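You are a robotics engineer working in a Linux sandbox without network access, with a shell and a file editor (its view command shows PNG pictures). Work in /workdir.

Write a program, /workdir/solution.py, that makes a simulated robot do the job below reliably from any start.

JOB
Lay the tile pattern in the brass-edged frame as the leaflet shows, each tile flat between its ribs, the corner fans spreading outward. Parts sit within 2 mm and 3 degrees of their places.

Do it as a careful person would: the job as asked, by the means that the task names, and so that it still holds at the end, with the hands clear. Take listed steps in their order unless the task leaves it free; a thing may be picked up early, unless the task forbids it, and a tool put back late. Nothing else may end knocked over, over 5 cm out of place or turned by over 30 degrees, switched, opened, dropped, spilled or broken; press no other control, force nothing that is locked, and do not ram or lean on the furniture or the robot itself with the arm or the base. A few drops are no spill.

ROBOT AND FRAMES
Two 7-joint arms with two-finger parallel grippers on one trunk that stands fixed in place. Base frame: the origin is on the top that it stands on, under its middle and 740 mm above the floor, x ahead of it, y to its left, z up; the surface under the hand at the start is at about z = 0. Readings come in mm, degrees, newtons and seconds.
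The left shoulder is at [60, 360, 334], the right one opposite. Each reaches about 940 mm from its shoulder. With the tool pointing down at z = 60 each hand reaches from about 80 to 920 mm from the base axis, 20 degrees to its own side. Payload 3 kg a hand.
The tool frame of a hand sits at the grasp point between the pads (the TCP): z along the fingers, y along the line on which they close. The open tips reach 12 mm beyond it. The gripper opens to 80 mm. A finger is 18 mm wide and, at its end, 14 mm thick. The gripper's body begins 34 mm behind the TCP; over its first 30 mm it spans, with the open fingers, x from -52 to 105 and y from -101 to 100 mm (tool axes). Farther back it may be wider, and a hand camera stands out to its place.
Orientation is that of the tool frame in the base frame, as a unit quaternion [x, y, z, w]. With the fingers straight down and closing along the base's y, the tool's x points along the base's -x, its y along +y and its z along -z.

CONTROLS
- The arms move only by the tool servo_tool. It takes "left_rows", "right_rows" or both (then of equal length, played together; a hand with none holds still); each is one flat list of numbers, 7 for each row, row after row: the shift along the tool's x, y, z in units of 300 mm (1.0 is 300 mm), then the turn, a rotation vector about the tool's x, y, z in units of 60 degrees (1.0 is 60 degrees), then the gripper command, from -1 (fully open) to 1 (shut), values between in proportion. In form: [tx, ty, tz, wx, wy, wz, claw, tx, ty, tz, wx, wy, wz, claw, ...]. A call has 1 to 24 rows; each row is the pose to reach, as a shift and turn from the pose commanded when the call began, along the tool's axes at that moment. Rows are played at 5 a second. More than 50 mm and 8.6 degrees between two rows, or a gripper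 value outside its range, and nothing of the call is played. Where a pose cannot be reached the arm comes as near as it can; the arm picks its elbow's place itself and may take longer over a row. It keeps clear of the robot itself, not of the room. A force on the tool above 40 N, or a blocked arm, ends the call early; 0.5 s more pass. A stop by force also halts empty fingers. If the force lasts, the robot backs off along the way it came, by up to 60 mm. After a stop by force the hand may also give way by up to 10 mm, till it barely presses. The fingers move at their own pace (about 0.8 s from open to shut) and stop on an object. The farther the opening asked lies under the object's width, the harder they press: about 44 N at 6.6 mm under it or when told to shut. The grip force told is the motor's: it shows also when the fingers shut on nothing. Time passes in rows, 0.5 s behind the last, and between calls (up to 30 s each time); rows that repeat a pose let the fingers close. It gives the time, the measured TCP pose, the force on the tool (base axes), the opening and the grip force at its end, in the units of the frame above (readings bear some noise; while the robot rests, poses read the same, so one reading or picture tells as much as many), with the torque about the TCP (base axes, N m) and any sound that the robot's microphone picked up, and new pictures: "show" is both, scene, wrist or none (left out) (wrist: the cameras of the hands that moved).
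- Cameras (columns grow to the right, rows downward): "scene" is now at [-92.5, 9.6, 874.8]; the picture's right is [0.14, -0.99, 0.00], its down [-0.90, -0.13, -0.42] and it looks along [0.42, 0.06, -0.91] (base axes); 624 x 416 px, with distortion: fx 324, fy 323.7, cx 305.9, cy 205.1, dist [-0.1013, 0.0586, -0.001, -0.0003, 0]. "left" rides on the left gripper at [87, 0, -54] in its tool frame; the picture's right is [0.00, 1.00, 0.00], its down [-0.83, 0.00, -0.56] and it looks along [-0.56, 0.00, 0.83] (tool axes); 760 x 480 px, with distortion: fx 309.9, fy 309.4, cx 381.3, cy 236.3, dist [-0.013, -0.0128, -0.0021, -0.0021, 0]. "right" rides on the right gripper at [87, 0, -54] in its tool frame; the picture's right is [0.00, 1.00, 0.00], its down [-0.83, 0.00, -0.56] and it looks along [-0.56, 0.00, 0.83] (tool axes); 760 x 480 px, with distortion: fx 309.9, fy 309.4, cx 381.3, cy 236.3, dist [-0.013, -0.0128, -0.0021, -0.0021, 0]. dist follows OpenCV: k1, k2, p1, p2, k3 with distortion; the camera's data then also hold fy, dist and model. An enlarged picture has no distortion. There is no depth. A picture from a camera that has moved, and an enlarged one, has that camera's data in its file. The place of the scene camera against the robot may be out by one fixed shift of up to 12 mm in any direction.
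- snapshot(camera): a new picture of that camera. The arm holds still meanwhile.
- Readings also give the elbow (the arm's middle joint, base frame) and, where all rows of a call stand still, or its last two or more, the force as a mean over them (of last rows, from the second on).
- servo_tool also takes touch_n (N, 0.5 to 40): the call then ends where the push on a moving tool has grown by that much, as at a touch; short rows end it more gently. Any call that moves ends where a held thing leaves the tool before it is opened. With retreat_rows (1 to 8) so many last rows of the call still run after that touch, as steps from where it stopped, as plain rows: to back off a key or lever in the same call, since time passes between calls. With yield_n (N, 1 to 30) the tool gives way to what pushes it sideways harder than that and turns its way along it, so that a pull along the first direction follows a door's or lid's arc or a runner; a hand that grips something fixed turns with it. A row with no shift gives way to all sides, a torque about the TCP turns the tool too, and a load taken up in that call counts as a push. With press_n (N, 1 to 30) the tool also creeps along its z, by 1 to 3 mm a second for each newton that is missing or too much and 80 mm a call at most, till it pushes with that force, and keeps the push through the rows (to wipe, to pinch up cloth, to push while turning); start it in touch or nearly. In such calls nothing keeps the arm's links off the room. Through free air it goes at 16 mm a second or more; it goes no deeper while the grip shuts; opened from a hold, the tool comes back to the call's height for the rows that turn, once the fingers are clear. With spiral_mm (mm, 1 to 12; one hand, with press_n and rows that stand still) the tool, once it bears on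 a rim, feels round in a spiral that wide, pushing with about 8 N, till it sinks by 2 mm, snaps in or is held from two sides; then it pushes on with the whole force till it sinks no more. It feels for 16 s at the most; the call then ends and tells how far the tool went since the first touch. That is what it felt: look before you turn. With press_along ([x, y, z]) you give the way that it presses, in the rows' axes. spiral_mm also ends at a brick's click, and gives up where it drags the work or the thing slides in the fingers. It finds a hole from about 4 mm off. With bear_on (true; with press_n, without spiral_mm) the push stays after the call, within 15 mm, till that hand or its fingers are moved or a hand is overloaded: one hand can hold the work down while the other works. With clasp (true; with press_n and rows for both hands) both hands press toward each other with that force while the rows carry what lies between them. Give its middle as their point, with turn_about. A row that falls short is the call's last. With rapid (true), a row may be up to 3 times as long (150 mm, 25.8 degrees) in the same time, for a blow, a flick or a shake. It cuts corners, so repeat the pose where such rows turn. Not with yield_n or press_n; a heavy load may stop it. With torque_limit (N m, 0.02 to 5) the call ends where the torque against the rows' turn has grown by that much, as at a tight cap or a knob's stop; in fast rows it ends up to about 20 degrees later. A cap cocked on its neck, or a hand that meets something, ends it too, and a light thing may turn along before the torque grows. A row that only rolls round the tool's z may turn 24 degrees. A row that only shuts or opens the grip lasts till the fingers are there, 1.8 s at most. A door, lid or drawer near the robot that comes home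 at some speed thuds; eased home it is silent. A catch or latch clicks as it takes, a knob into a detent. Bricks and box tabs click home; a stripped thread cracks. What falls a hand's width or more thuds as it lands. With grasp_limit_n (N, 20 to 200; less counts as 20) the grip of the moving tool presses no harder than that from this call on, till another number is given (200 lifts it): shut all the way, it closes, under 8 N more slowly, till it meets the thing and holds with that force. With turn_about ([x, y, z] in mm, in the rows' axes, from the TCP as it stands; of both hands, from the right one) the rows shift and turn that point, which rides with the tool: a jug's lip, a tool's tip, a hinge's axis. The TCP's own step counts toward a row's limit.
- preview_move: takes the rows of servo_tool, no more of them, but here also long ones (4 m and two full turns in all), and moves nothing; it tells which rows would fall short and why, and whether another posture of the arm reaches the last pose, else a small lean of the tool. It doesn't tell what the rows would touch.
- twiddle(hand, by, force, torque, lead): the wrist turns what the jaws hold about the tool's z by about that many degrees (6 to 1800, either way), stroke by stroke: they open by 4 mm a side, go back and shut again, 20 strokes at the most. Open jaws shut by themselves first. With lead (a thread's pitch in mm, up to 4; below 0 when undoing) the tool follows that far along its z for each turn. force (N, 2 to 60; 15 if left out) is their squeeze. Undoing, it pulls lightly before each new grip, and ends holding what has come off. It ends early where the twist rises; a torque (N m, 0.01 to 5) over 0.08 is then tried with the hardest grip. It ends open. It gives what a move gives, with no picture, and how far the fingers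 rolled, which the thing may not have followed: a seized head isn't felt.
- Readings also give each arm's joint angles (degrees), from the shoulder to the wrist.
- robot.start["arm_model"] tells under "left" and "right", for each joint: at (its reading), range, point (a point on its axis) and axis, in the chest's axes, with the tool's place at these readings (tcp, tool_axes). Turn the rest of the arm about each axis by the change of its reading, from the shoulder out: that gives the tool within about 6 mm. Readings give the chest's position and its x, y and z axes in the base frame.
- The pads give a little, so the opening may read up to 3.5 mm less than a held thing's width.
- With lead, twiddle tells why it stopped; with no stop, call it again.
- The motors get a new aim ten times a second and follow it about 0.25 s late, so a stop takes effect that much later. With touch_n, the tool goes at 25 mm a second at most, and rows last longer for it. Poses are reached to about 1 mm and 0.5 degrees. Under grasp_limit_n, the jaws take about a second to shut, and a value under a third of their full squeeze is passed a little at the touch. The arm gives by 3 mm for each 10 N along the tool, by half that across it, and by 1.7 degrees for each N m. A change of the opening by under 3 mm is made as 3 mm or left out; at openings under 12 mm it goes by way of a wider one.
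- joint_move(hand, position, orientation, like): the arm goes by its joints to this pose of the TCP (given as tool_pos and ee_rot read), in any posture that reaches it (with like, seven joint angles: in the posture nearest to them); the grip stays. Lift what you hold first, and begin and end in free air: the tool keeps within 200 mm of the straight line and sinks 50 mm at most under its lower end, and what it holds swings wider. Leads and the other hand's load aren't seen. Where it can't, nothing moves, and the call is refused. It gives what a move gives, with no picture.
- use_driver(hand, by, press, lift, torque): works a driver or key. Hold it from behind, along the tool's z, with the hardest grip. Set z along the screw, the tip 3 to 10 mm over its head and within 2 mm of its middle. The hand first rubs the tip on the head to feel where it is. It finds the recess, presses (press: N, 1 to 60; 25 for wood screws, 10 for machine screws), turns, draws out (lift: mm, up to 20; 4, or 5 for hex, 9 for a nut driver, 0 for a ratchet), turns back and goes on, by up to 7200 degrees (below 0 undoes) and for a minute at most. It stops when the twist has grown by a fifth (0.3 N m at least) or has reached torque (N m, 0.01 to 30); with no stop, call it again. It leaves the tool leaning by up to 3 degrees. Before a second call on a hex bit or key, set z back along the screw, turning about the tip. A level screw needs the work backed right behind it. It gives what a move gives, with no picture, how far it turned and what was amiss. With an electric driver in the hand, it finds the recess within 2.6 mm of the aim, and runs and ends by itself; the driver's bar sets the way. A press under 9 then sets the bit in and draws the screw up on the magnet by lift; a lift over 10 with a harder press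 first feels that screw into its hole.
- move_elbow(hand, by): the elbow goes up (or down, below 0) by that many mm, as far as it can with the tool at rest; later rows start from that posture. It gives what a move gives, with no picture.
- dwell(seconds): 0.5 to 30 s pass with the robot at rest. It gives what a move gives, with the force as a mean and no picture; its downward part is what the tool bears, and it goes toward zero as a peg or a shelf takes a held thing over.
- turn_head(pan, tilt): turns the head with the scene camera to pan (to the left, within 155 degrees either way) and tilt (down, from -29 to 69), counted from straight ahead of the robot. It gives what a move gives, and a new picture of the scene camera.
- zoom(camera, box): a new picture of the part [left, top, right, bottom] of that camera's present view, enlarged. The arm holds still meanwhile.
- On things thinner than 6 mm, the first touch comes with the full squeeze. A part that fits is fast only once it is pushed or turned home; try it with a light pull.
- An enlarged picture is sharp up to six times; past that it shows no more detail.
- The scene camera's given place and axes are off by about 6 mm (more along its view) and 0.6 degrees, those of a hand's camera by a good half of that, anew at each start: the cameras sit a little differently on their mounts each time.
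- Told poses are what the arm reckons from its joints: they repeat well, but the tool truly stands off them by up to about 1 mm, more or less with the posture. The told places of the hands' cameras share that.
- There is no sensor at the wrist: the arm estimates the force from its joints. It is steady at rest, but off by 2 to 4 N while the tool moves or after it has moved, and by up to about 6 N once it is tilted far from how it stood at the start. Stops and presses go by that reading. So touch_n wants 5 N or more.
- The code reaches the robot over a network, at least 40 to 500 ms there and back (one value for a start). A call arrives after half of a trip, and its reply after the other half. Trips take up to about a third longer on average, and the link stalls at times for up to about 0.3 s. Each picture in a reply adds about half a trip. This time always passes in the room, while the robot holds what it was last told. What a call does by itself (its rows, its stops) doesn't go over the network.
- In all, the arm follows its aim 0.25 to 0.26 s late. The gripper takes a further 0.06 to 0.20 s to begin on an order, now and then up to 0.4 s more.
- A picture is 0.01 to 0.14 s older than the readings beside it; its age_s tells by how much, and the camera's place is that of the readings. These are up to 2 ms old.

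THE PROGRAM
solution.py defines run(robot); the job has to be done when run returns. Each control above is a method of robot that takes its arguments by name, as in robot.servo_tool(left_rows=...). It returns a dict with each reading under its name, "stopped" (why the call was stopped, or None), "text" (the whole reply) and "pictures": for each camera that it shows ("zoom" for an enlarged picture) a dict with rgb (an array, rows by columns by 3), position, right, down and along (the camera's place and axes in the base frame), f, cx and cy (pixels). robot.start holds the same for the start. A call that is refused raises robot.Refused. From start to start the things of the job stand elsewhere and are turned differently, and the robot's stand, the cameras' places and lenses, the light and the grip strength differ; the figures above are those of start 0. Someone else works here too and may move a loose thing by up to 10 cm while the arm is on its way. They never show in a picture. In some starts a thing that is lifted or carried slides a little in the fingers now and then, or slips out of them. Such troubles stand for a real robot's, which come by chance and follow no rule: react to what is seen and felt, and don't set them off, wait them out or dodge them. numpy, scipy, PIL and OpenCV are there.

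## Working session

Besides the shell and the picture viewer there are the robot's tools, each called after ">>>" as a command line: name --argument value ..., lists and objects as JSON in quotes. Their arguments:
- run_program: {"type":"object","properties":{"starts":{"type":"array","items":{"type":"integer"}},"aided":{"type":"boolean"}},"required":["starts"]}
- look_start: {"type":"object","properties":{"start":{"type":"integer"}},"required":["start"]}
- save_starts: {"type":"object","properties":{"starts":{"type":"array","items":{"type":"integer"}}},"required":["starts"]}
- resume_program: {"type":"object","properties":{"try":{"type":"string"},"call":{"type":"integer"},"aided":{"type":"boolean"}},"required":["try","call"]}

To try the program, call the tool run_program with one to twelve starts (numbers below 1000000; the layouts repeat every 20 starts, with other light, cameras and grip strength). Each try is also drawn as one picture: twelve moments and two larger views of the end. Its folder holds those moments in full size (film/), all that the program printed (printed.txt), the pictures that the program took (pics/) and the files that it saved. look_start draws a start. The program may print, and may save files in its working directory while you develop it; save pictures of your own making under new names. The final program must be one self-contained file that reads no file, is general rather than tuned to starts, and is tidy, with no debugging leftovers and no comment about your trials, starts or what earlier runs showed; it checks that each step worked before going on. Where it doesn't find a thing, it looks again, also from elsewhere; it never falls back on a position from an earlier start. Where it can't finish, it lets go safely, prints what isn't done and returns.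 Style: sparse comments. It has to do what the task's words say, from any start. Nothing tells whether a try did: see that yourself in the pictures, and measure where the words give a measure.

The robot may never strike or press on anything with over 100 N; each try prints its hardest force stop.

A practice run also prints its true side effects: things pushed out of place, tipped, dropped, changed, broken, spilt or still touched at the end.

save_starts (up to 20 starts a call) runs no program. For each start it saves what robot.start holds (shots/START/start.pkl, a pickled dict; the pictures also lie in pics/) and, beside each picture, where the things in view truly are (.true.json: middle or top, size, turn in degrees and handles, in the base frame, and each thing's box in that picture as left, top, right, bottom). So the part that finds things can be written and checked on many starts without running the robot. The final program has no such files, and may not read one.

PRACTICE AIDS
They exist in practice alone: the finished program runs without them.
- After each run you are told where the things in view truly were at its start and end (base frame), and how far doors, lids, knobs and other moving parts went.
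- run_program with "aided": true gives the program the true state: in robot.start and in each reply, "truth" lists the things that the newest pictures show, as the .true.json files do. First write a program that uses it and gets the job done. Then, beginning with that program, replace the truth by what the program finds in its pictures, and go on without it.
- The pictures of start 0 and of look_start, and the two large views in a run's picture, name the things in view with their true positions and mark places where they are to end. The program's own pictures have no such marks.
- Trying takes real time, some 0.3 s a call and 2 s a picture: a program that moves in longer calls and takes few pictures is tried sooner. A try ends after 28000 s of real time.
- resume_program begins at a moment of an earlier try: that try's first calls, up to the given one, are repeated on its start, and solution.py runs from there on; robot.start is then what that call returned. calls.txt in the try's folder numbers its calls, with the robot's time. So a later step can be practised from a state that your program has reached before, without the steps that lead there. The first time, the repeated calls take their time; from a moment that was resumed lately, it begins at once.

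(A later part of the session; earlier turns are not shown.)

```bash
cd /workdir; cat dev/p2_vision.py
```

```text
# Vision

class View:
    """A picture with its camera; what the given hulls cover reads as NaN."""

    def __init__(self, picture, mount, hulls=()):
        self.told = np.eye(4)
        axes = np.array([picture['right'], picture['down'], picture['along']]).T
        self.told[:3, :3] = Rotation.from_matrix(axes).as_matrix()
        self.told[:3, 3] = picture['position']
        self.focal = np.array([picture['f'], picture.get('fy', picture['f'])])
        self.centre = np.array([picture['cx'], picture['cy']])
        self.dist = picture.get('dist', [0] * 5)
        self.pose = self.told @ mount
        self.rgb = cv2.GaussianBlur(np.asarray(picture['rgb'], np.float32), (0, 0), 0.6)
        self.covered = np.zeros(self.rgb.shape[:2], np.uint8)
        for hull in hulls:
            shape = cv2.convexHull(np.round(self.project(hull)).astype(np.int32))
            cv2.fillConvexPoly(self.covered, shape, 1)
        self.rgb[self.covered > 0] = np.nan

    def project(self, points):
        local = placed(inv(self.pose), points)
        flat = np.clip(local[..., :2] / np.maximum(local[..., 2:], 1e-3), -1.7, 1.7)
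        x, y = flat[..., 0], flat[..., 1]
        k1, k2, p1, p2, k3 = self.dist
        r2 = x * x + y * y
        gain = 1 + r2 * (k1 + r2 * (k2 + r2 * k3))
        bent = np.stack([x * gain + 2 * p1 * x * y + p2 * (r2 + 2 * x * x),
                         y * gain + 2 * p2 * x * y + p1 * (r2 + 2 * y * y)], -1)
        return np.where(abs(flat) < 1.7, bent * self.focal + self.centre, np.sign(flat) * 2e4)

    def colours(self, pixels):
        return cv2.remap(self.rgb, pixels.astype(np.float32), None, cv2.INTER_LINEAR,
                         borderMode=cv2.BORDER_CONSTANT, borderValue=(np.nan,) * 3)

    def across(self, points, tangents, offsets):
        """Colour profiles across edges, with the edges' pixels and normals."""
        pixels = self.project(points)
        along = unit(self.project(points + tangents) - pixels)
        normals = along[:, ::-1] * (1, -1)
        line = pixels[:, None] + normals[:, None] * offsets[:, None]
        profiles = np.mean([self.colours(line + k * along[:, None]) for k in (-2, -1, 0, 1, 2)], 0)
        return profiles, pixels, normals


def ground(xs, ys, z):
    return np.stack(np.broadcast_arrays(xs[:, None], ys[None, :], float(z)), -1)


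def shades(rgb, reference=None):
    """How much each sample is of each glaze, judged against the wood of the table."""
    logs = np.log(rgb + 6)
    tones = np.stack([logs[..., 0] - logs[..., 1], logs[..., 2] - logs[..., 1], logs[..., 1]], -1)
    if reference is None:
        wood = (abs(tones[..., 0] - 0.33) < 0.15) & (abs(tones[..., 1] + 0.6) < 0.2)
        reference = np.median(tones[wood], 0) if wood.sum() > 50 else np.array([0.33, -0.58, 4.3])
    red, pale, light = np.moveaxis(np.nan_to_num(tones - reference), -1, 0)
    hue = red + 0.45 * np.maximum(pale, 0)
    neutral = ramp(pale, 0.1, 0.22) * ramp(abs(hue), 0.3, 0.15)
    ochre = ramp(-pale, 0.2, 0.4) * ramp(light, -0.9, -0.6)
    border = ramp(hue, 0.17, 0.4)
    return {'green': ramp(-hue, 0.12, 0.3), 'border': border, 'neutral': neutral,
            'cream': neutral * ramp(light, -0.25, 0.05), 'ochre': ochre,
            'flower': np.maximum(ochre, 0.6 * border), 'corner': np.maximum(neutral, ochre),
            'bed': ramp(pale, 0.2, 0.33), 'reference': reference}


def rectangles(evidence, size, step, yaws, least, rim=8.0):
    """Peaks (score, row, column, yaw) where a rectangle is filled and its rim is not."""
    reach = int((norm(size) / 2 + 2 * rim) / step)
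    x, y = np.mgrid[-reach:reach + 1, -reach:reach + 1] * step
    scores = []
    for a in np.radians(yaws):
        out = np.maximum(abs(x * np.cos(a) + y * np.sin(a)) - size[0] / 2,
                         abs(y * np.cos(a) - x * np.sin(a)) - size[1] / 2)
        inside, outside = ramp(out, 0, -step), ramp(abs(out - rim), rim / 2 + step, rim / 2)
        kernel = inside / inside.sum() - outside / outside.sum()
        scores.append(cv2.filter2D(evidence.astype(np.float32), -1, kernel,
                                   borderType=cv2.BORDER_CONSTANT))
    best, turn = np.max(scores, 0), np.argmax(scores, 0)
    window = np.ones((int(size[1] / step) | 1,) * 2, np.uint8)
    peaks = np.argwhere((best == cv2.dilate(best, window)) & (best > least))
    return sorted(((best[i, j], i, j, yaws[turn[i, j]]) for i, j in peaks), reverse=True)[:12]


def tile_edges(kind, eye):
    """Edges (points, tangent, sharp) that a tile shows to an eye given in its own axes."""
    middle = np.array([0, 0, 7.0])
    half = np.r_[SIZE[kind], 10] / 2 - ROUNDING
    basis, spread = np.eye(3), np.linspace(-0.92, 0.92, 14)[:, None]
    edges = []
    for i, sj, sk in product(range(3), (-1, 1), (-1, 1)):
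        j, k = (i + 1) % 3, (i + 2) % 3
        facing = int(sj * (eye - middle)[j] > half[j]) + int(sk * (eye - middle)[k] > half[k])
        if not facing:
            continue
        outward = sj * basis[j] + sk * basis[k]
        points = middle + outward * half + basis[i] * half * (spread[1::3] if i == 2 else spread)
        grazing = unit(np.cross(basis[i], eye - points[0]))
        bulge = unit(outward) if facing == 2 else grazing * np.sign(grazing @ outward)
        edges.append((points + ROUNDING * bulge, basis[i], facing == 1))
        if outward[2] < 0:
            edges.append((points * (1, 1, 0) + 0.55 * outward * (1, 1, 0), basis[i], False))
    for radius in FAN_RADII if kind == 'corner' else ():
        a = np.radians(45 + 36 * spread)
        arc = np.hstack([np.cos(a), np.sin(a), 0 * a])
        edges.append((radius * arc + (FAN_CENTRE, FAN_CENTRE, THICK), np.cross(basis[2], arc), True))
    return edges


def fit_edges(view, pose, edges_of, spread):
    """Pose near the given one that puts a thing's edges on colour steps, and each edge's support."""
    rng = np.random.default_rng(0)
    spread = np.asarray(spread, float)
    free = np.flatnonzero(spread)
    for share, soft in ((1, 0.4), (0.35, 0.3), (0.12, 0.0), (0.05, 0.0)):
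        edges = edges_of(placed(inv(pose), view.pose[:3, 3]))
        points = np.vstack([p for p, _, _ in edges])
        tangents = np.vstack([np.broadcast_to(t, p.shape) for p, t, _ in edges]) @ pose[:3, :3].T
        sharp = np.concatenate([[s] * len(p) for p, _, s in edges])
        _, pixels, normals = view.across(placed(pose, points), tangents, np.zeros(1))
        moves = [pose @ matrix(np.eye(6)[k] * spread * 0.01) for k in free]
        slopes = np.array([((view.project(placed(m, points)) - pixels) * normals).sum(1)
                           for m in moves]) * 100 * share
        reach = np.clip(3 * np.percentile(norm(slopes, axis=0), 90), 5, 150)
        step = max(0.33, reach / 45)
        offsets = np.arange(-50, 51) * step
        profiles = view.across(placed(pose, points), tangents, offsets)[0]
        blur = max(1.0 / step, 1.6)
        profiles /= np.nan_to_num(profiles, nan=60).mean(1, keepdims=True) + 12
        jump = 2.5 * blur * norm(gaussian_filter1d(profiles, blur, axis=1, order=1, truncate=3), axis=2)
        seen = ~np.isnan(jump[:, 50])
        response = np.nan_to_num(jump / (jump + 0.3), nan=0.15)
        weights = np.where(sharp, 1.0, soft) * seen
        mean, scatter, index = np.zeros(len(free)), np.eye(len(free)), np.arange(len(points))
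        for count in (3000, 1500, 800, 500, 400, 300, 300, 300):
            tries = rng.multivariate_normal(mean, scatter, count, method='cholesky')
            place = np.clip(tries @ slopes / step + 50, 0, 99.99)
            low = place.astype(int)
            found = response[index, low] * (low + 1 - place) + response[index, low + 1] * (place - low)
            score = found @ weights / max(weights.sum(), 1) - 0.003 * (tries ** 2).sum(1) * share
            elite = tries[np.argsort(-score)[:40]]
            mean = elite[:10].mean(0)
            scatter = 1.3 * (elite - mean).T @ (elite - mean) / 40 + 1e-8 * np.eye(len(free))
        change = np.zeros(6)
        change[free] = mean * spread[free] * share
        pose = pose @ matrix(change)
    there = np.rint(mean @ slopes / step + 50).astype(int)[:, None] + np.arange(-3, 4)
    there = response[index[:, None], np.clip(there, 0, 100)].max(1)
    parts = np.split(np.where(seen, there, np.nan), np.cumsum([len(p) for p, _, _ in edges])[:-1])
    support = [np.nanmean(part) for part, (_, _, s) in zip(parts, edges)
               if s and np.isfinite(part).sum() > 5]
    return pose, np.array(support)


def fit_tile(view, tile, spread):
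    """The tile moved onto its edges in the view, and how well its outline is borne out."""
    pose, support = fit_edges(view, tile.pose, lambda eye: tile_edges(tile.kind, eye), spread)
    quality = np.sort(support)[:2].mean() if len(support) > 2 else 0.0
    return Tile(tile.kind, pose), quality


def top_face(view, tile):
    length, width = SIZE[tile.kind]
    points = ground(np.arange(2.5 - length / 2, length / 2 - 2), np.arange(2.5 - width / 2, width / 2 - 2), THICK)
    return points, view.colours(view.project(placed(tile.pose, points)))


def onto_fan(view, tile, turns=(0, 90, 180, 270)):
    """A corner tile turned so that its fan matches the view best, and how well that is."""
    options = []
    for turn in turns:
        turned = Tile(tile.kind, tile.pose @ at(yaw=turn))
        points, rgb = top_face(view, turned)
        radius = norm(points[..., :2] - FAN_CENTRE, axis=-1)
        fan = 0.6 * (radius < FAN_RADII[0]) + ((radius > FAN_RADII[1]) & (radius < FAN_RADII[2]))
        seen = ~np.isnan(rgb[..., 0])
        match = np.corrcoef(fan[seen], rgb[..., 0][seen])[0, 1] if seen.mean() > 0.6 else 0
        options.append((turned, np.nan_to_num(match)))
    return max(options, key=lambda option: option[1])


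def find_tiles(view, points, hidden, kinds):
    """Tiles (score, tile) of these kinds that lie whole within a grid of points on the table."""
    rgb = view.colours(view.project(points))
    rgb[hidden] = np.nan
    shade = shades(rgb)
    step = points[1, 0, 0] - points[0, 0, 0]
    found = []
    for kind in kinds:
        length, width = SIZE[kind]
        yaws = np.arange(0, 90 if length == width else 180, 6 if length > 100 else 9)
        for score, i, j, yaw in rectangles(shade[kind], (length, width), step, yaws, 0.5):
            tile = Tile(kind, at(*points[i, j, :2], 0, yaw))
            if kind == 'corner':
                tile = onto_fan(view, tile, range(0, 360, 15))[0]
            tile, quality = fit_tile(view, tile, six(2.5, 2.5, 0, 120 / length + 2))
            face = shades(top_face(view, tile)[1], shade['reference'])
            if kind == 'corner':
                tile, match = onto_fan(view, tile)
            elif kind == 'flower':
                match = min(1.5 * face['ochre'].mean(), 5 * face['border'].mean())
            else:
                match = face[kind].mean()
            note('cand', kind, values(tile.pose)[[0, 1, 3]], score, quality, match)
            if quality > 0.35 and match > 0.5:
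                found.append((score + quality + min(match, 1), tile))
    return found


def find_frame(view):
    """Rough pose of the frame from its grey bed, or None."""
    points = ground(np.arange(120, 700, 3.0), np.arange(-450, 450, 3.0), BED)
    rgb = view.colours(view.project(points))
    shade = shades(rgb)
    for _, i, j, yaw in rectangles(shade['bed'], (194, 194), 3.0, np.arange(-20, 21, 2), 0.7, 12):
        return six(*points[i, j, :2], 0, yaw)
    return None


def brass_points(view, frame, window):
    """Points (side, edge, place along it, pixel, normal) on the brass strip's two outlines."""
    rows, along, offsets = [], np.linspace(-90, 90, 46), np.arange(-30, 30.1, 0.25)
    for side in range(4):
        pose = matrix(frame) @ at(yaw=90 * side)
        eye = placed(inv(pose), view.pose[:3, 3])[0]
        for edge, sign in ((0 if eye < 94 else 1, 1), (2 if eye < 100 else 3, -1)):
            out, up = BRASS_EDGES[edge]
            points = placed(pose, np.c_[0 * along + out, along, 0 * along + up])
            rgb, pixels, normals = view.across(points, pose[:3, 1], offsets)
            scale = ((view.project(points + pose[:3, 0]) - pixels) * normals).sum(1)[:, None]
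            brass = (rgb[..., 1] - rgb[..., 2]) / (rgb[..., 1] + rgb[..., 2] + 10)
            rise = np.nan_to_num(gaussian_filter1d(brass, 2, axis=1, order=1)) * 4 * sign * np.sign(scale)
            best = np.where(abs(offsets) < np.clip(window * abs(scale), 1.5, 29), rise, -1).argmax(1)
            for n, k in enumerate(best):
                before, peak, after = rise[n, k - 1:k + 2]
                if peak > max(0.035, before, after):
                    shift = offsets[k] + 0.125 * (before - after) / (before - 2 * peak + after)
                    rows.append([side, edge, along[n], *(pixels[n] + shift * normals[n]), *normals[n]])
    return np.array(rows).reshape(-1, 7)


def calibrate(views, mount, frame, mount_spread, frame_spread, windows):
    """Fit a camera's mount and the frame's pose to the brass edges in the views."""
    spread = np.r_[mount_spread, frame_spread]
    guess, free = np.r_[mount, frame], np.flatnonzero(spread)

    def state(x):
        full = guess.copy()
        full[free] += x * spread[free]
        for view in views:
            view.pose = view.told @ matrix(full[:6])
        return full[:6], full[6:]

    def misfits(x):
        pose, parts = matrix(state(x)[1]), [x]
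        for view, rows in zip(views, seen):
            angle, (out, up) = rows[:, 0] * np.pi / 2, BRASS_EDGES[rows[:, 1].astype(int)].T
            points = np.c_[out * np.cos(angle) - rows[:, 2] * np.sin(angle),
                           out * np.sin(angle) + rows[:, 2] * np.cos(angle), up]
            parts.append(((view.project(placed(pose, points)) - rows[:, 3:5]) * rows[:, 5:]).sum(1))
        return np.concatenate(parts)

    x = np.zeros(len(free))
    for window in windows:
        frame = state(x)[1]
        seen = [brass_points(view, frame, window) for view in views]
        fit = least_squares(misfits, x, loss='soft_l1', f_scale=0.5)
        x = fit.x
    good = (abs(fit.fun[len(x):]) < 1.5).sum() / len(views)
    note('calib', len(views), *state(x), good, np.median(abs(fit.fun)))
    return (*state(x), good > 60)


def leaflet_edges(eye):
    lean = np.radians(CARD_LEAN)
    up, share = np.array([np.sin(lean), 0, np.cos(lean)]), np.linspace(0.03, 0.97, 30)[:, None]
    edges = [(CARD_EDGE + (share - 0.5) * (0, CARD_WIDTH, 0), np.array([0, 1.0, 0]), True)]
    return edges + [(CARD_EDGE + (0, y, 0) + up * 90 * share[::2], up, True)
                    for y in (-CARD_WIDTH / 2, CARD_WIDTH / 2)]


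def find_leaflet(view, frame):
    """Pose of the middle of the leaflet's lower edge, or None."""
    points = ground(frame[0] + np.arange(110, 330, 2.0), frame[1] + np.arange(-400, 400, 2.0), CARD_EDGE[2])
    white = shades(view.colours(view.project(points)))['bed'].astype(np.float32)
    span = int(CARD_WIDTH / 2)
    strip = cv2.blur(white, (span, 5), borderType=cv2.BORDER_CONSTANT)
    score = strip[6:] - strip[:-6]
    i, j = np.unravel_index(score.argmax(), score.shape)
    pose, support = fit_edges(view, at(*points[i + 3, j, :2]), leaflet_edges, six(3, 8, 0, 2))
    note('leaflet', values(pose), score[i, j], support)
    return pose if len(support) == 3 and np.sort(support)[1] > 0.3 else None


def behind_leaflet(leaflet, eye, points):
    """Which points on the table the leaflet hides from the eye, or stands on."""
    card = inv(leaflet @ at(pitch=CARD_LEAN))
    start, ends = placed(card, eye), placed(card, points)
    share = start[0] / np.where(abs(start[0] - ends[..., 0]) < 1e-6, 1e-6, start[0] - ends[..., 0])
    hits = start + share[..., None] * (ends - start)
    foot = placed(inv(leaflet), points)
    return ((share > 0) & (share < 1) & (abs(hits[..., 1]) < CARD_WIDTH / 2 + 3) & (hits[..., 2] < CARD_LENGTH + 5)
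            | (abs(foot[..., 0] - CARD_FOOT / 2) < CARD_FOOT / 2) & (abs(foot[..., 1]) < CARD_WIDTH / 2))
```

```bash
cd /workdir; cat dev/p3_arm.py; cat dev/hook.py
```

```text
# Arms

def zoom_box(view, points):
    """A box of the picture's shape around the points, within the picture."""
    size = np.array(view.rgb.shape[1::-1], float)
    pixels = np.clip(view.project(points), 0, size)
    low, high = pixels.min(0), pixels.max(0)
    half = size / 2 * np.clip(((high - low) / size).max(), 0.2, 1)
    middle = np.clip((low + high) / 2, half, size - half)
    return [int(round(v)) for v in np.r_[middle - half, middle + half]]


def tip_depth(pitch):
    """How far the lowest corner of a fingertip lies under the grasp point."""
    return TIP * np.cos(np.radians(pitch)) + 9 * abs(np.sin(np.radians(pitch)))


def backed_off(q, distance):
    return q + np.r_[distance * matrix(q)[:3, 2], 0, 0, 0]


class Arm:
    def __init__(self, robot, name):
        self.robot, self.name, self.side = robot, name, 1 if name == 'left' else -1
        model = robot.start['arm_model'][name]
        self.shoulder = np.add(model['point'][1], robot.start['chest position'])
        self.roll_range = model['range'][6]
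        self.parking = six(200, 700 * self.side, 300, 70 * self.side)
        self.read(robot.start)
        self.aim, self.opening = self.pose.copy(), 80.0
        self.lens = View(robot.start['pictures'][name], np.eye(4))
        self.camera = inv(matrix(self.pose)) @ self.lens.told
        self.mount, self.frame = six(), None
        self.held, self.parked_joints = None, None

    def read(self, reply):
        pose = at(*reply[self.name + '_tool_pos'])
        pose[:3, :3] = Rotation.from_quat(reply[self.name + '_ee_rot']).as_matrix() @ TOOL_AXES
        self.joints = list(reply[self.name + '_joint angles'])
        self.pose = values(pose, self.bearing(pose[:3, 3]) + self.side * self.joints[6])
        self.gap = reply[self.name + '_finger_gap']

    def bearing(self, points):
        away = points - self.shoulder
        return np.degrees(np.arctan2(away[..., 1], away[..., 0]))

    def slack(self, path):
        """Rough margin of the elbow (mm) and of the wrist's roll (degrees) along a path."""
        path = np.atleast_2d(path)
        up = matrix(path)[:, :3, 2]
        flange = path[:, :3] + 210 * up - self.shoulder
        wrist = flange - 88 * unit(flange - up * (flange * up).sum(1, keepdims=True))
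        span = norm(wrist, axis=1)
        roll = self.side * (path[:, 3] - self.bearing(flange + self.shoulder))
        return np.min([span - 216, 708 - span, roll - self.roll_range[0] - 4, self.roll_range[1] - 4 - roll])

    def rows(self, path):
        steps = inv(matrix(self.aim)) @ matrix(path)
        turns = Rotation.from_matrix(steps[:, :3, :3]).as_rotvec(degrees=True)
        claw = np.full((len(path), 1), 1 - self.opening / 40)
        rows = np.hstack([steps[:, :3, 3] @ TOOL_AXES / 300, turns @ TOOL_AXES / 60, claw])
        return {self.name + '_rows': rows.ravel().tolist()}

    def reaches(self, stops):
        """Whether the robot expects to get through these poses from where the hand is."""
        for step in (80, 130, 200, 400, 1000):
            path = between([self.aim, *stops], step, 20 + step / 10)
            if len(path) <= 24:
                break
        reply = self.robot.preview_move(**self.rows(path[:24]))
        return not any('fall short' in key for key in reply)

    def play(self, path, **options):
        """Run the poses as rows; returns why the move ended early, if it did."""
        for first in range(0, len(path), 20):
            part = path[first:first + 20]
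            reply = self.robot.servo_tool(**self.rows(np.vstack([part, part[-1]])), show='none', **options)
            self.read(reply)
            lag = part[-1] - self.pose
            if reply['stopped'] or abs(lag).max() > 6:
                self.aim = self.pose.copy()
                return reply['stopped'] or 'the arm fell short'
            self.aim = self.pose + np.clip(lag, -0.6, 0.6)
        return None

    def go(self, *stops, opening=None):
        if opening is not None:
            self.opening = opening
        stopped = self.play(between([self.aim, *stops], 25 if self.held else 42, 7))
        if stopped:
            raise Retry(f'the {self.name} arm stopped: {stopped}')

    def settle(self, goal, within):
        """Go to a pose and trim away what the joints' friction leaves."""
        self.go(goal)
        for _ in range(4):
            error = goal - self.pose
            if (abs(error) < within).all():
                break
            self.go(self.aim + 0.7 * error)

    def untwist(self):
        """While parked, bring the elbow back to the posture that it first had there."""
        if self.parked_joints is None:
            self.parked_joints = self.joints
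        elif abs(self.joints[0] - self.parked_joints[0]) > 8:
            turn = Rotation.from_matrix(matrix(self.parking)[:3, :3] @ TOOL_AXES).as_quat()
            try:
                self.read(self.robot.joint_move(hand=self.name, position=self.parking[:3].tolist(),
                                                orientation=turn.tolist(), like=self.parked_joints))
                self.aim = self.pose.copy()
            except self.robot.Refused:
                pass
            note('untwist', self.name, np.round(self.joints), self.pose)

    def feel(self, goal, expected_z, force=6.0):
        """Move toward the goal until something is touched; returns the height of the touch."""
        for _ in range(3):
            start = self.aim
            share = np.clip((start[2] - expected_z - 3) / (start[2] - goal[2]), 0, 1)
            near = start + share * (goal - start)
            path = np.vstack([between([start, near], 3.5, 5), between([near, goal], 1, 5)])
            before = self.pose[2]
            stopped = self.play(path, touch_n=force)
            if not stopped:
                return None
            if self.pose[2] < expected_z + 1 or before - self.pose[2] < 0.7:
                break
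        return self.pose[2]

    def grip(self, opening):
        self.opening = opening
        self.play(np.tile(self.aim, (3, 1)))

    def look(self, points=None):
        """A view from the hand's camera, enlarged around the points if any are given."""
        hand, mount = matrix(self.pose), matrix(self.mount)
        if points is None:
            picture = self.robot.snapshot(camera=self.name)['pictures'][self.name]
        else:
            self.lens.pose = hand @ self.camera @ mount
            picture = self.robot.zoom(camera=self.name, box=zoom_box(self.lens, points))['pictures']['zoom']
        spare = 0.3 if self.frame is not None else 5
        hulls = [placed(hand, hull + spare * np.sign(hull - hull.mean(0)))
                 for hull in finger_hulls(self.gap, 9.3)]
        return View(picture, mount, hulls)



# ---- development hook ----
import pickle as _pk, time as _tm, traceback as _tb
np.set_printoptions(precision=2, suppress=True, linewidth=200)
_LOG = open('log.txt', 'w'); _REC = []; _N = [0]; _T0 = _tm.process_time()
def note(*a):
    print(_N[0], *[round(float(x), 2) if isinstance(x, (float, np.floating)) else x for x in a], file=_LOG, flush=True)
class _Proxy:
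    def __init__(s, r): s._r = r; s.start = r.start; s.Refused = r.Refused
    def __getattr__(s, name):
        f = getattr(s._r, name)
        def call(**kw):
            r = f(**kw); _N[0] += 1
            for p in r.get('pictures', {}).values(): p['_n'] = _N[0]
            if name == 'preview_move':
                for k in r:
                    if 'fall short' in k: note('  preview', str(r[k])[:230])
            if r.get('stopped') and 'as much as was asked' not in r['stopped']: note('  STOP', r['stopped'][:200])
            for k in r:
                if 'sound' in k or 'heard' in k: note('  SOUND', r[k])
            _REC.append(('call', _N[0], name, {k: v for k, v in kw.items() if 'rows' not in k}, {k: v for k, v in r.items() if k != 'pictures'}))
            return r
        return call
_vi = View.__init__
def _vinit(s, picture, mount, hulls=()):
    _vi(s, picture, mount, hulls); s._src = ({k: v for k, v in picture.items() if k != 'rgb'}, mount, hulls)
View.__init__ = _vinit
_ft = fit_tile
def fit_tile(view, tile, spread):
    r = _ft(view, tile, spread)
    import sys
    _REC.append(('fit', _N[0], sys._getframe(1).f_code.co_name, view._src, tuple(tile), spread, tuple(r[0]), r[1])); return r
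_cal = calibrate
def calibrate(views, *a):
    r = _cal(views, *a); _REC.append(('cal', _N[0], [v._src for v in views], a, r)); return r
_run = run
def run(robot):
    try: _run(_Proxy(robot))
    except Exception: note(_tb.format_exc()); print(_tb.format_exc()[-400:])
    note('END cpu', _tm.process_time() - _T0); _pk.dump(_REC, open('rec.pkl', 'wb'))
```

```bash
cd /workdir; cat dev/p4_job.py
```

```text
# The job

class Job:
    def __init__(self, robot):
        self.robot = robot
        self.arms = [Arm(robot, 'left'), Arm(robot, 'right')]
        self.head, self.head_mount = None, six()
        self.frame, self.leaflet = None, None
        self.loose, self.laid, self.failed = [], [], []

    # Getting about

    def room(self):
        lean = self.leaflet @ at(pitch=CARD_LEAN)
        return [Box(lean @ at(2, 0, CARD_LENGTH / 2), (2, CARD_WIDTH / 2, CARD_LENGTH / 2)),
                Box(self.leaflet @ at(CARD_FOOT / 2, 0, 3), (CARD_FOOT / 2, CARD_WIDTH / 2, 3)),
                Box(matrix(self.frame) @ at(555, 0, 290), (200, 1500, 30))]

    def own_body(self):
        bases = [Box(at(arm.shoulder[0] - 20, arm.shoulder[1], 200), (95, 100, 200)) for arm in self.arms]
        return bases + [Box(at(z=450), (45, 45, 450))]

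    def on_table(self, without=None):
        boxes = [tile_box(tile) for tile in self.loose if tile is not without]
        return boxes + [Box(matrix(self.frame) @ at(z=5), (FRAME_HALF, FRAME_HALF, 5)),
                        Box(matrix(self.frame) @ at(z=12), (101, 101, 12))]

    def route(self, arm, start, goal, opening=50):
        """Stops that lead from start to goal within reach and clear of the room, or None."""
        hulls, boxes = HAND_HULLS + finger_hulls(opening), self.room() + self.own_body()
        ends = clearance(matrix([start, goal]), hulls, boxes)
        least_slack = min(8, arm.slack([start, goal])) - 1
        rng = np.random.default_rng(0)
        options = [[start, goal]]
        for count in (1, 2) * 200:
            vias = start + np.sort(rng.uniform(-0.2, 1.2, (count, 1)).clip(0, 1), 0) * (goal - start)
            vias[:, :2] += rng.normal(0, rng.uniform(30, 160), (count, 2))
            options.append([start, *vias, goal])
        for stops in sorted(options, key=lambda s: norm(np.diff(s, axis=0)[:, :3], axis=1).sum()):
            path = between(stops, 15, 8)
            if arm.slack(path) < least_slack:
                continue
            wanted = np.min([ends[0] + 0.1 * norm(path - start, axis=1),
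                             ends[1] + 0.1 * norm(path - goal, axis=1)], 0).clip(None, 20) - 1
            if all((clearance(matrix(path[k::4]), hulls, boxes) > wanted[k::4]).all()
                   for k in range(min(4, len(path)))):
                return stops[1:]
        return None

    def travel(self, arm, goal, opening=None):
        stops = self.route(arm, arm.aim, goal)
        if stops is None:
            raise Retry(f'no free way for the {arm.name} arm')
        arm.go(*stops, opening=opening)

    def park(self, *arms):
        for arm in arms:
            if abs(arm.pose - arm.parking).max() > 10:
                if arm.pose[2] < 55:
                    arm.go(backed_off(arm.aim, 70 - arm.pose[2]))
                self.travel(arm, arm.parking)
                arm.untwist()

    def make_way_for(self, arm):
        self.park(*[other for other in self.arms if other is not arm])

    def can_look_from(self, arm, q):
        hulls = HAND_HULLS + finger_hulls(0)
        if arm.slack(q) < 0 or clearance(matrix(q), hulls, self.room())[0] < 15:
            return False
        stops = self.route(arm, arm.aim, q)
        return stops is not None and arm.reaches(stops)

    # Finding things

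    def scene(self, points=None):
        if points is None:
            picture = self.robot.snapshot(camera='scene')['pictures']['scene']
        else:
            self.head.pose = self.head.told @ matrix(self.head_mount)
            picture = self.robot.zoom(camera='scene', box=zoom_box(self.head, points))['pictures']['zoom']
        return View(picture, matrix(self.head_mount))

    def frame_points(self, spare):
        return placed(matrix(self.frame), block((-spare, spare), (-spare, spare), (0, BED + THICK)))

    def prepare(self):
        for arm in self.arms:
            drawn_back = six(400, arm.pose[1], max(arm.pose[2], 320))
            arm.go(drawn_back, six(380, 480 * arm.side, 300, 30 * arm.side), arm.parking, opening=0)
            arm.untwist()
        for pan, tilt in ((0, 65), (0, 55), (25, 62), (-25, 62)):
            self.head = View(self.robot.turn_head(pan=pan, tilt=tilt)['pictures']['scene'], np.eye(4))
            self.frame = find_frame(self.head)
            self.leaflet = None if self.frame is None else find_leaflet(self.head, self.frame)
            if self.leaflet is not None:
                break
        else:
            raise Stuck('the frame and its leaflet were not found')
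        close_up = self.scene(self.frame_points(200))
        self.frame = rough = calibrate([close_up], six(), self.frame, six(), six(10, 10, 0, 3), (5, 3, 2))[1]
        for arm in self.arms:
            self.make_way_for(arm)
            self.calibrate_arm(arm)
            self.frame = np.mean([a.frame for a in self.arms if a.frame is not None], 0)
            shift = six(*(self.frame - rough)[:3] @ close_up.told[:3, :3])
            self.head_mount = calibrate([close_up], shift, self.frame, six(9, 9, 9, 0.6, 0.6, 0.6),
                                        six(), (4, 3, 2))[0]
            self.head.pose = self.head.told @ matrix(self.head_mount)
            self.update_leaflet(self.head)

    def update_leaflet(self, view):
        leaflet = find_leaflet(view, self.frame)
        if leaflet is not None:
            self.leaflet = leaflet

    def calibrate_arm(self, arm):
        """Learn the camera's mount and the frame's pose and height as this arm reckons them."""
        side, views = arm.side, []
        spots = [(-10, 0, 160, 0, 25), (-20, 0, 65, 0), (50, -70, 80, 0), (50, 70, 80, 0),
                 (30, 50 * side, 80, -90 * side), (-60, 50 * side, 80, -90 * side),
                 (0, -30 * side, 65, -90 * side), (-60, -70, 80, -180 * side),
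                 (-60, 70, 80, -180 * side), (-10, 0, 65, -180 * side)]
        for spot in spots:
            q = self.frame + six(*spot)
            if self.can_look_from(arm, q):
                self.travel(arm, q)
                views.append(arm.look())
        frame = find_frame(views[0]) if len(views) > 3 else None
        if frame is None:
            frame = self.frame
        frame = calibrate(views[:1], six(), frame, six(), six(10, 10, 0, 3), (8, 5, 3))[1]
        spreads = six(5, 5, 8, 0.5, 0.5, 0.5), six(10, 10, 0, 3)
        mount, frame, good = calibrate(views, six(), frame, *spreads, (8, 5, 3))
        if not good:
            raise Stuck(f'the {arm.name} camera does not make out the brass edge')
        above = frame + six(z=55, yaw=-90 * side)
        self.travel(arm, above)
        touch = arm.feel(above - six(z=37), BED + TIP)
        note('bed', arm.name, touch)
        if touch is not None and abs(touch - BED - TIP) < 3:
            frame[2] = touch - BED - TIP
        arm.go(above)
        arm.mount, arm.frame, _ = calibrate(views, mount, frame, *spreads, (2.5, 1.5))

    def missing(self):
        """Kinds of which fewer loose tiles are known than the pattern still needs."""
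        return [kind for kind in SIZE if sum(t.kind == kind for t in self.loose)
                < sum(p.kind == kind for p in POCKETS if p not in self.laid)]

    def scan(self, view, xs, ys):
        points = ground(np.arange(*xs, 2.0), np.arange(*ys, 2.0), 7)
        hidden = behind_leaflet(self.leaflet, view.pose[:3, 3], points)
        hidden |= abs(placed(inv(matrix(self.frame)), points)[..., :2]).max(-1) < 104
        for _, tile in sorted(find_tiles(view, points, hidden, self.missing()), key=lambda f: -f[0]):
            if not self.loose or clearance(tile.pose, [tile_points(Tile(tile.kind, np.eye(4)))],
                                           [tile_box(t) for t in self.loose])[0] > -4:
                self.loose.append(tile)

    def survey(self):
        """Find every tile that is not laid yet: by the head's camera, then by the hands'."""
        self.park(*self.arms)
        self.loose = []
        x, y = self.frame[:2]
        self.update_leaflet(self.scene(block((x - 130, x + 350), (y - 300, y + 300), (0,))))
        for ys in ((y - 260, y + 260), (y + 110, y + 660), (y - 660, y - 110)):
            self.scan(self.scene(block((70, x + 350), ys, (0,))), (40, x + 355), (ys[0] - 60, ys[1] + 60))
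        for spot in range(5):
            for arm in self.arms:
                if not self.missing():
                    return
                s = arm.side
                q = [six(380, 300 * s, 190, 0, 30), six(x + 180, y + 400 * s, 190, 0, 20),
                     six(380, 530 * s, 190, 20 * s, 30), six(300, 90 * s, 190, -30 * s, 30),
                     six(x - 10, y, 190, 0, 25)][spot]
                self.make_way_for(arm)
                if self.can_look_from(arm, q):
                    self.travel(arm, q, opening=0)
                    self.scan(arm.look(), (max(40, q[0] - 320), min(x + 355, q[0] + 260)), (q[1] - 340, q[1] + 340))

    # Planning

    def grasps(self, tile, pitches):
        """The ways to pinch a loose tile that keep the hand clear, with a cost for each."""
        length, width = SIZE[tile.kind]
        x, y, _, yaw = values(tile.pose)[:4]
        room, around, body = self.room(), self.on_table(tile), self.own_body()
        shifts = (0, -2, 2) if length == width else np.array([0, -1, 1, -2, 2]) * length / 12
        found = []
        for arm, turn, pitch, shift in product(self.arms, range(-360, 361, 90 if length == width else 180),
                                               pitches, shifts):
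            q = six(*placed(tile.pose, at(yaw=turn)[:3, 0] * shift)[:2], tip_depth(pitch), yaw + turn, pitch)
            line = np.array([backed_off(q, d) for d in (0, 20, 40, 62)])
            slack = arm.slack(line)
            if slack < 0 or any(a is arm and norm(q - p) < 6 for a, p in self.failed):
                continue
            hulls = HAND_HULLS + finger_hulls(width + 10)
            free = clearance(matrix(line), hulls, room).min()
            if free < 5:
                continue
            for play in (10, 6):
                snug = clearance(matrix(line[:2]), HAND_HULLS + finger_hulls(width + play), around).min()
                if snug > 3:
                    break
            if snug > 0.5:
                cramped = ramp(clearance(matrix(line), hulls, body).min(), 40, -10)
                cost = (150 / free + 20 / snug + 60 / (slack + 3) + 30 * cramped + (10 - play)
                        + 40 * abs(shift) / length + 0.3 * abs(pitch) + norm(q[:2] - arm.shoulder[:2]) / 70
                        + 2 * (abs(arm.pose[1]) > 650))
                found.append(Grasp(cost, arm, tile, q, width + play))
        return found

    def pocket_pose(self, arm, pocket):
        return matrix(arm.frame) @ at(pocket.x, pocket.y, BED, pocket.yaw)

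    def placings(self, grasp, pocket):
        """Costs, tile poses and hand poses with which a grasped tile goes into the pocket."""
        arm, tile = grasp.arm, grasp.tile
        in_hand = inv(matrix(grasp.pose + six(z=THICK - BITE))) @ tile.pose
        step = {'corner': 360, 'flower': 90}.get(tile.kind, 180)
        for turn in range(0, 360, step):
            target = self.pocket_pose(arm, pocket) @ at(yaw=turn)
            q = values(target @ at(z=BITE) @ inv(in_hand), arm.bearing(target[:3, 3]) - 45 * arm.side)
            slack, free = arm.slack(q), clearance(matrix(q), HAND_HULLS, self.room())[0]
            if slack > 0 and free > -2:
                yield 40 / (free + 4) + 60 / (slack + 3) + abs(q[3] - grasp.pose[3]) / 60, target, q

    def direct_plans(self, tiles, pockets):
        return sorted(((grasp.cost + cost, grasp, pocket, target, q)
                       for tile in tiles for grasp in self.grasps(tile, (0,)) for pocket in pockets
                       for cost, target, q in self.placings(grasp, pocket)), key=lambda plan: plan[0])

    def feasible(self, grasp, goal):
        """Whether the arm gets to the grasp and on to the goal; failures are remembered."""
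        arm, hover, over = grasp.arm, backed_off(grasp.pose, 62), backed_off(goal, 30)
        if any(a is arm and norm(grasp.pose - p) < 6 for a, p in self.failed):
            return False
        self.make_way_for(arm)
        there, onward = self.route(arm, arm.aim, hover), self.route(arm, hover, over)
        if there is None or not arm.reaches([*there, grasp.pose]):
            self.failed.append((arm, grasp.pose))
            return False
        return onward is not None and arm.reaches([*there, *onward, goal])

    def spare_spots(self, arm, tile, q):
        """Hand poses, nearest first, that put a tile held at q where it can be taken for laying."""
        in_hand = inv(matrix(q)) @ tile.pose
        pockets = [p for p in POCKETS if p.kind == tile.kind and p not in self.laid]
        x, y = self.frame[:2]
        spots = [six(sx, y + sy, q[2], q[3] + turn, *q[4:]) for sx, sy, turn in
                 product(np.arange(190, x + 70, 25), np.arange(-400, 401, 25), (0, -45, 45, -90, 90))]
        room, around = self.room() + self.own_body(), self.on_table(tile)
        shape = [tile_points(Tile(tile.kind, in_hand))]
        spots = np.array([s for s in spots if norm(s[:2] - q[:2]) > 25])
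        spots = spots[clearance(matrix(spots), shape, around + room) > 26]
        for spot in sorted(spots, key=lambda s: norm((s - q)[:4]) + norm(s[:2] - (x, y))):
            if (arm.slack([spot, backed_off(spot, 62)]) > 10
                    and clearance(matrix(spot), HAND_HULLS, room)[0] > 20
                    and clearance(matrix(spot), HAND_HULLS + finger_hulls(50), around)[0] > 5):
                moved = Tile(tile.kind, matrix(spot) @ in_hand)
                known, self.loose = self.loose, [t for t in self.loose if t is not tile]
                plans = self.direct_plans([moved], pockets[:1])
                self.loose = known
                if plans and plans[0][0] < 30:
                    yield spot

    # Handling

    def pick(self, grasp, bite):
        """Take a tile by the top of its sides and measure how it sits in the hand."""
        arm, tile = grasp.arm, grasp.tile
        length, width = SIZE[tile.kind]
        self.travel(arm, backed_off(grasp.pose, 62), opening=grasp.opening)
        view = arm.look(placed(tile.pose, block((-length / 2 - 25, length / 2 + 25), (-45, 45), (0, THICK))))
        seen, quality = fit_tile(view, Tile(tile.kind, at(z=arm.frame[2]) @ tile.pose), six(4, 4, 0, 3))
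        seen, quality = fit_tile(view, seen, six(1.5, 1.5, 0.3, 1.5))
        note('hover', tile.kind, values(inv(tile.pose) @ seen.pose), quality)
        if quality < 0.35 or tile.kind == 'corner' and norm(onto_fan(view, seen)[0].pose - seen.pose) > 0.1:
            raise Retry(f'the {tile.kind} tile is not where it was')
        q = values(seen.pose @ inv(tile.pose) @ matrix(grasp.pose), grasp.pose[3])
        arm.settle(backed_off(q, 22), six(1, 1, 3, 1, 1.5, 1.5))
        touch = arm.feel(backed_off(q, -4), q[2])
        note('table', touch and touch - q[2])
        if touch is None or touch > q[2] + 2.5:
            arm.go(backed_off(q, 62))
            raise Retry('something is in the way of the fingers')
        table_z = seen.pose[2, 3] + touch - q[2]
        q[2] = touch + THICK - bite
        arm.settle(q, six(1.5, 0.8, 0.5, 1, 1, 1))
        arm.grip(0)
        if abs(arm.gap - width) > 4:
            arm.grip(min(80, grasp.opening + 10))
            arm.go(backed_off(q, 50))
            raise Retry(f'the fingers missed the {tile.kind} tile')
        self.loose = [t for t in self.loose if t is not tile]
        hand = matrix(arm.pose)
        guess = values(inv(at(*arm.pose[:2], 0, arm.pose[3])) @ seen.pose)
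        guess = at(*arm.pose[:2], table_z, arm.pose[3]) @ at(guess[0], 0, 0, 90 * round(guess[3] / 90))
        arm.held = Tile(tile.kind, inv(hand) @ guess)
        note('grip', arm.gap, values(arm.held.pose))
        self.measure(arm, six(0.8, 0.6, 0.5, 0.5))
        arm.go(backed_off(arm.aim, 40))
        self.check_grip(arm)

    def check_grip(self, arm):
        if arm.gap < SIZE[arm.held.kind][1] - 4:
            raise Retry(f'the {arm.held.kind} tile slipped out')

    def measure(self, arm, spread):
        """Update the held tile's pose in the hand from a picture; returns the fit's quality."""
        hand = matrix(arm.pose)
        tile = Tile(arm.held.kind, hand @ arm.held.pose)
        points = tile_points(tile)
        view = arm.look(points + 7 * np.sign(points - points.mean(0)))
        seen, quality = fit_tile(view, tile, spread)
        note('held', values(inv(hand) @ seen.pose), quality)
        if quality > 0.3:
            arm.held = Tile(tile.kind, inv(hand) @ seen.pose)
        return quality

    def set_down(self, arm, q):
        self.travel(arm, backed_off(q, 40))
        self.check_grip(arm)
        arm.feel(backed_off(q, -6), q[2])
        tile = Tile(arm.held.kind, matrix(arm.pose) @ arm.held.pose)
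        arm.held = None
        arm.grip(SIZE[tile.kind][1] + 12)
        arm.go(backed_off(arm.aim, 55))
        x, y, _, yaw = values(tile.pose)[:4]
        self.loose.append(Tile(tile.kind, at(x, y, 0, yaw)))

    def lay(self, arm, pocket, target, yaw):
        """Lower the held tile between the ribs, let go of it and press it home."""
        def hand_for(height):
            return values(target @ at(z=height) @ inv(arm.held.pose), yaw)

        level = arm.frame[2] + BED + THICK + TIP
        self.travel(arm, hand_for(26))
        arm.go(hand_for(17))
        self.check_grip(arm)
        self.measure(arm, six(1.5, 1, 1.5, 1, 2, 2))
        arm.settle(hand_for(8), six(0.35, 0.35, 1, 14 / SIZE[pocket.kind][0] + 0.1, 0.7, 0.7))
        note('aim', hand_for(8) - arm.pose)
        touch = arm.feel(arm.aim - six(z=11), max(level, hand_for(0)[2]))
        note('down', touch and touch - level, hand_for(0)[2] - level, (hand_for(0) - arm.pose)[[0, 1, 3]])
        arm.held = None
        arm.grip(SIZE[pocket.kind][1] + 8)
        over = six(*target[:2, 3], level + 10, yaw)
        arm.go(arm.aim + six(z=8), over)
        arm.grip(0)
        touch = arm.feel(over - six(z=14), level, 8)
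        note('press', touch and touch - level)
        arm.go(over + six(z=30))
        if abs((touch or 0) - level) > 1: arm.look()
        self.laid.append(pocket)

    def lay_next(self):
        kind = next(p.kind for p in POCKETS if p not in self.laid)
        pockets = [p for p in POCKETS if p.kind == kind and p not in self.laid]
        tiles = [t for t in self.loose if t.kind == kind]
        if not tiles:
            raise Retry(f'no {kind} tile is in sight')
        for cost, grasp, pocket, target, q in self.direct_plans(tiles, pockets)[:40]:
            if self.feasible(grasp, q):
                note('PLAN', pocket, grasp.arm.name, grasp.pose, q[3], cost)
                self.pick(grasp, BITE)
                return self.lay(grasp.arm, pocket, target, q[3])
        awkward = [g for tile in tiles for g in self.grasps(tile, (0, 10, -10, 20, -20, 30, 40))]
        for grasp in sorted(awkward, key=lambda g: g.cost)[:40]:
            spot = next(self.spare_spots(grasp.arm, grasp.tile, grasp.pose + six(z=2)), None)
            if spot is not None and self.feasible(grasp, spot):
                note('RELAY', kind, grasp.arm.name, grasp.pose, spot, grasp.cost)
                self.pick(grasp, THICK - 2)
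                return self.set_down(grasp.arm, spot)
        raise Stuck(f'no way to take a {kind} tile')

    def work(self):
        self.prepare()
        self.survey()
        for _ in range(19):
            if len(self.laid) == len(POCKETS):
                break
            try:
                self.lay_next()
            except Retry as trouble:
                note('RETRY', trouble)
                for arm in self.arms:
                    if arm.held:
                        arm.look()
                        arm.held = None
                        arm.grip(60)
                self.survey()
        self.park(*self.arms)
        self.scene(self.frame_points(130))


def run(robot):
    job = Job(robot)
    try:
        job.work()
    except (Stuck, Retry) as trouble:
        print('Not finished:', trouble)
```

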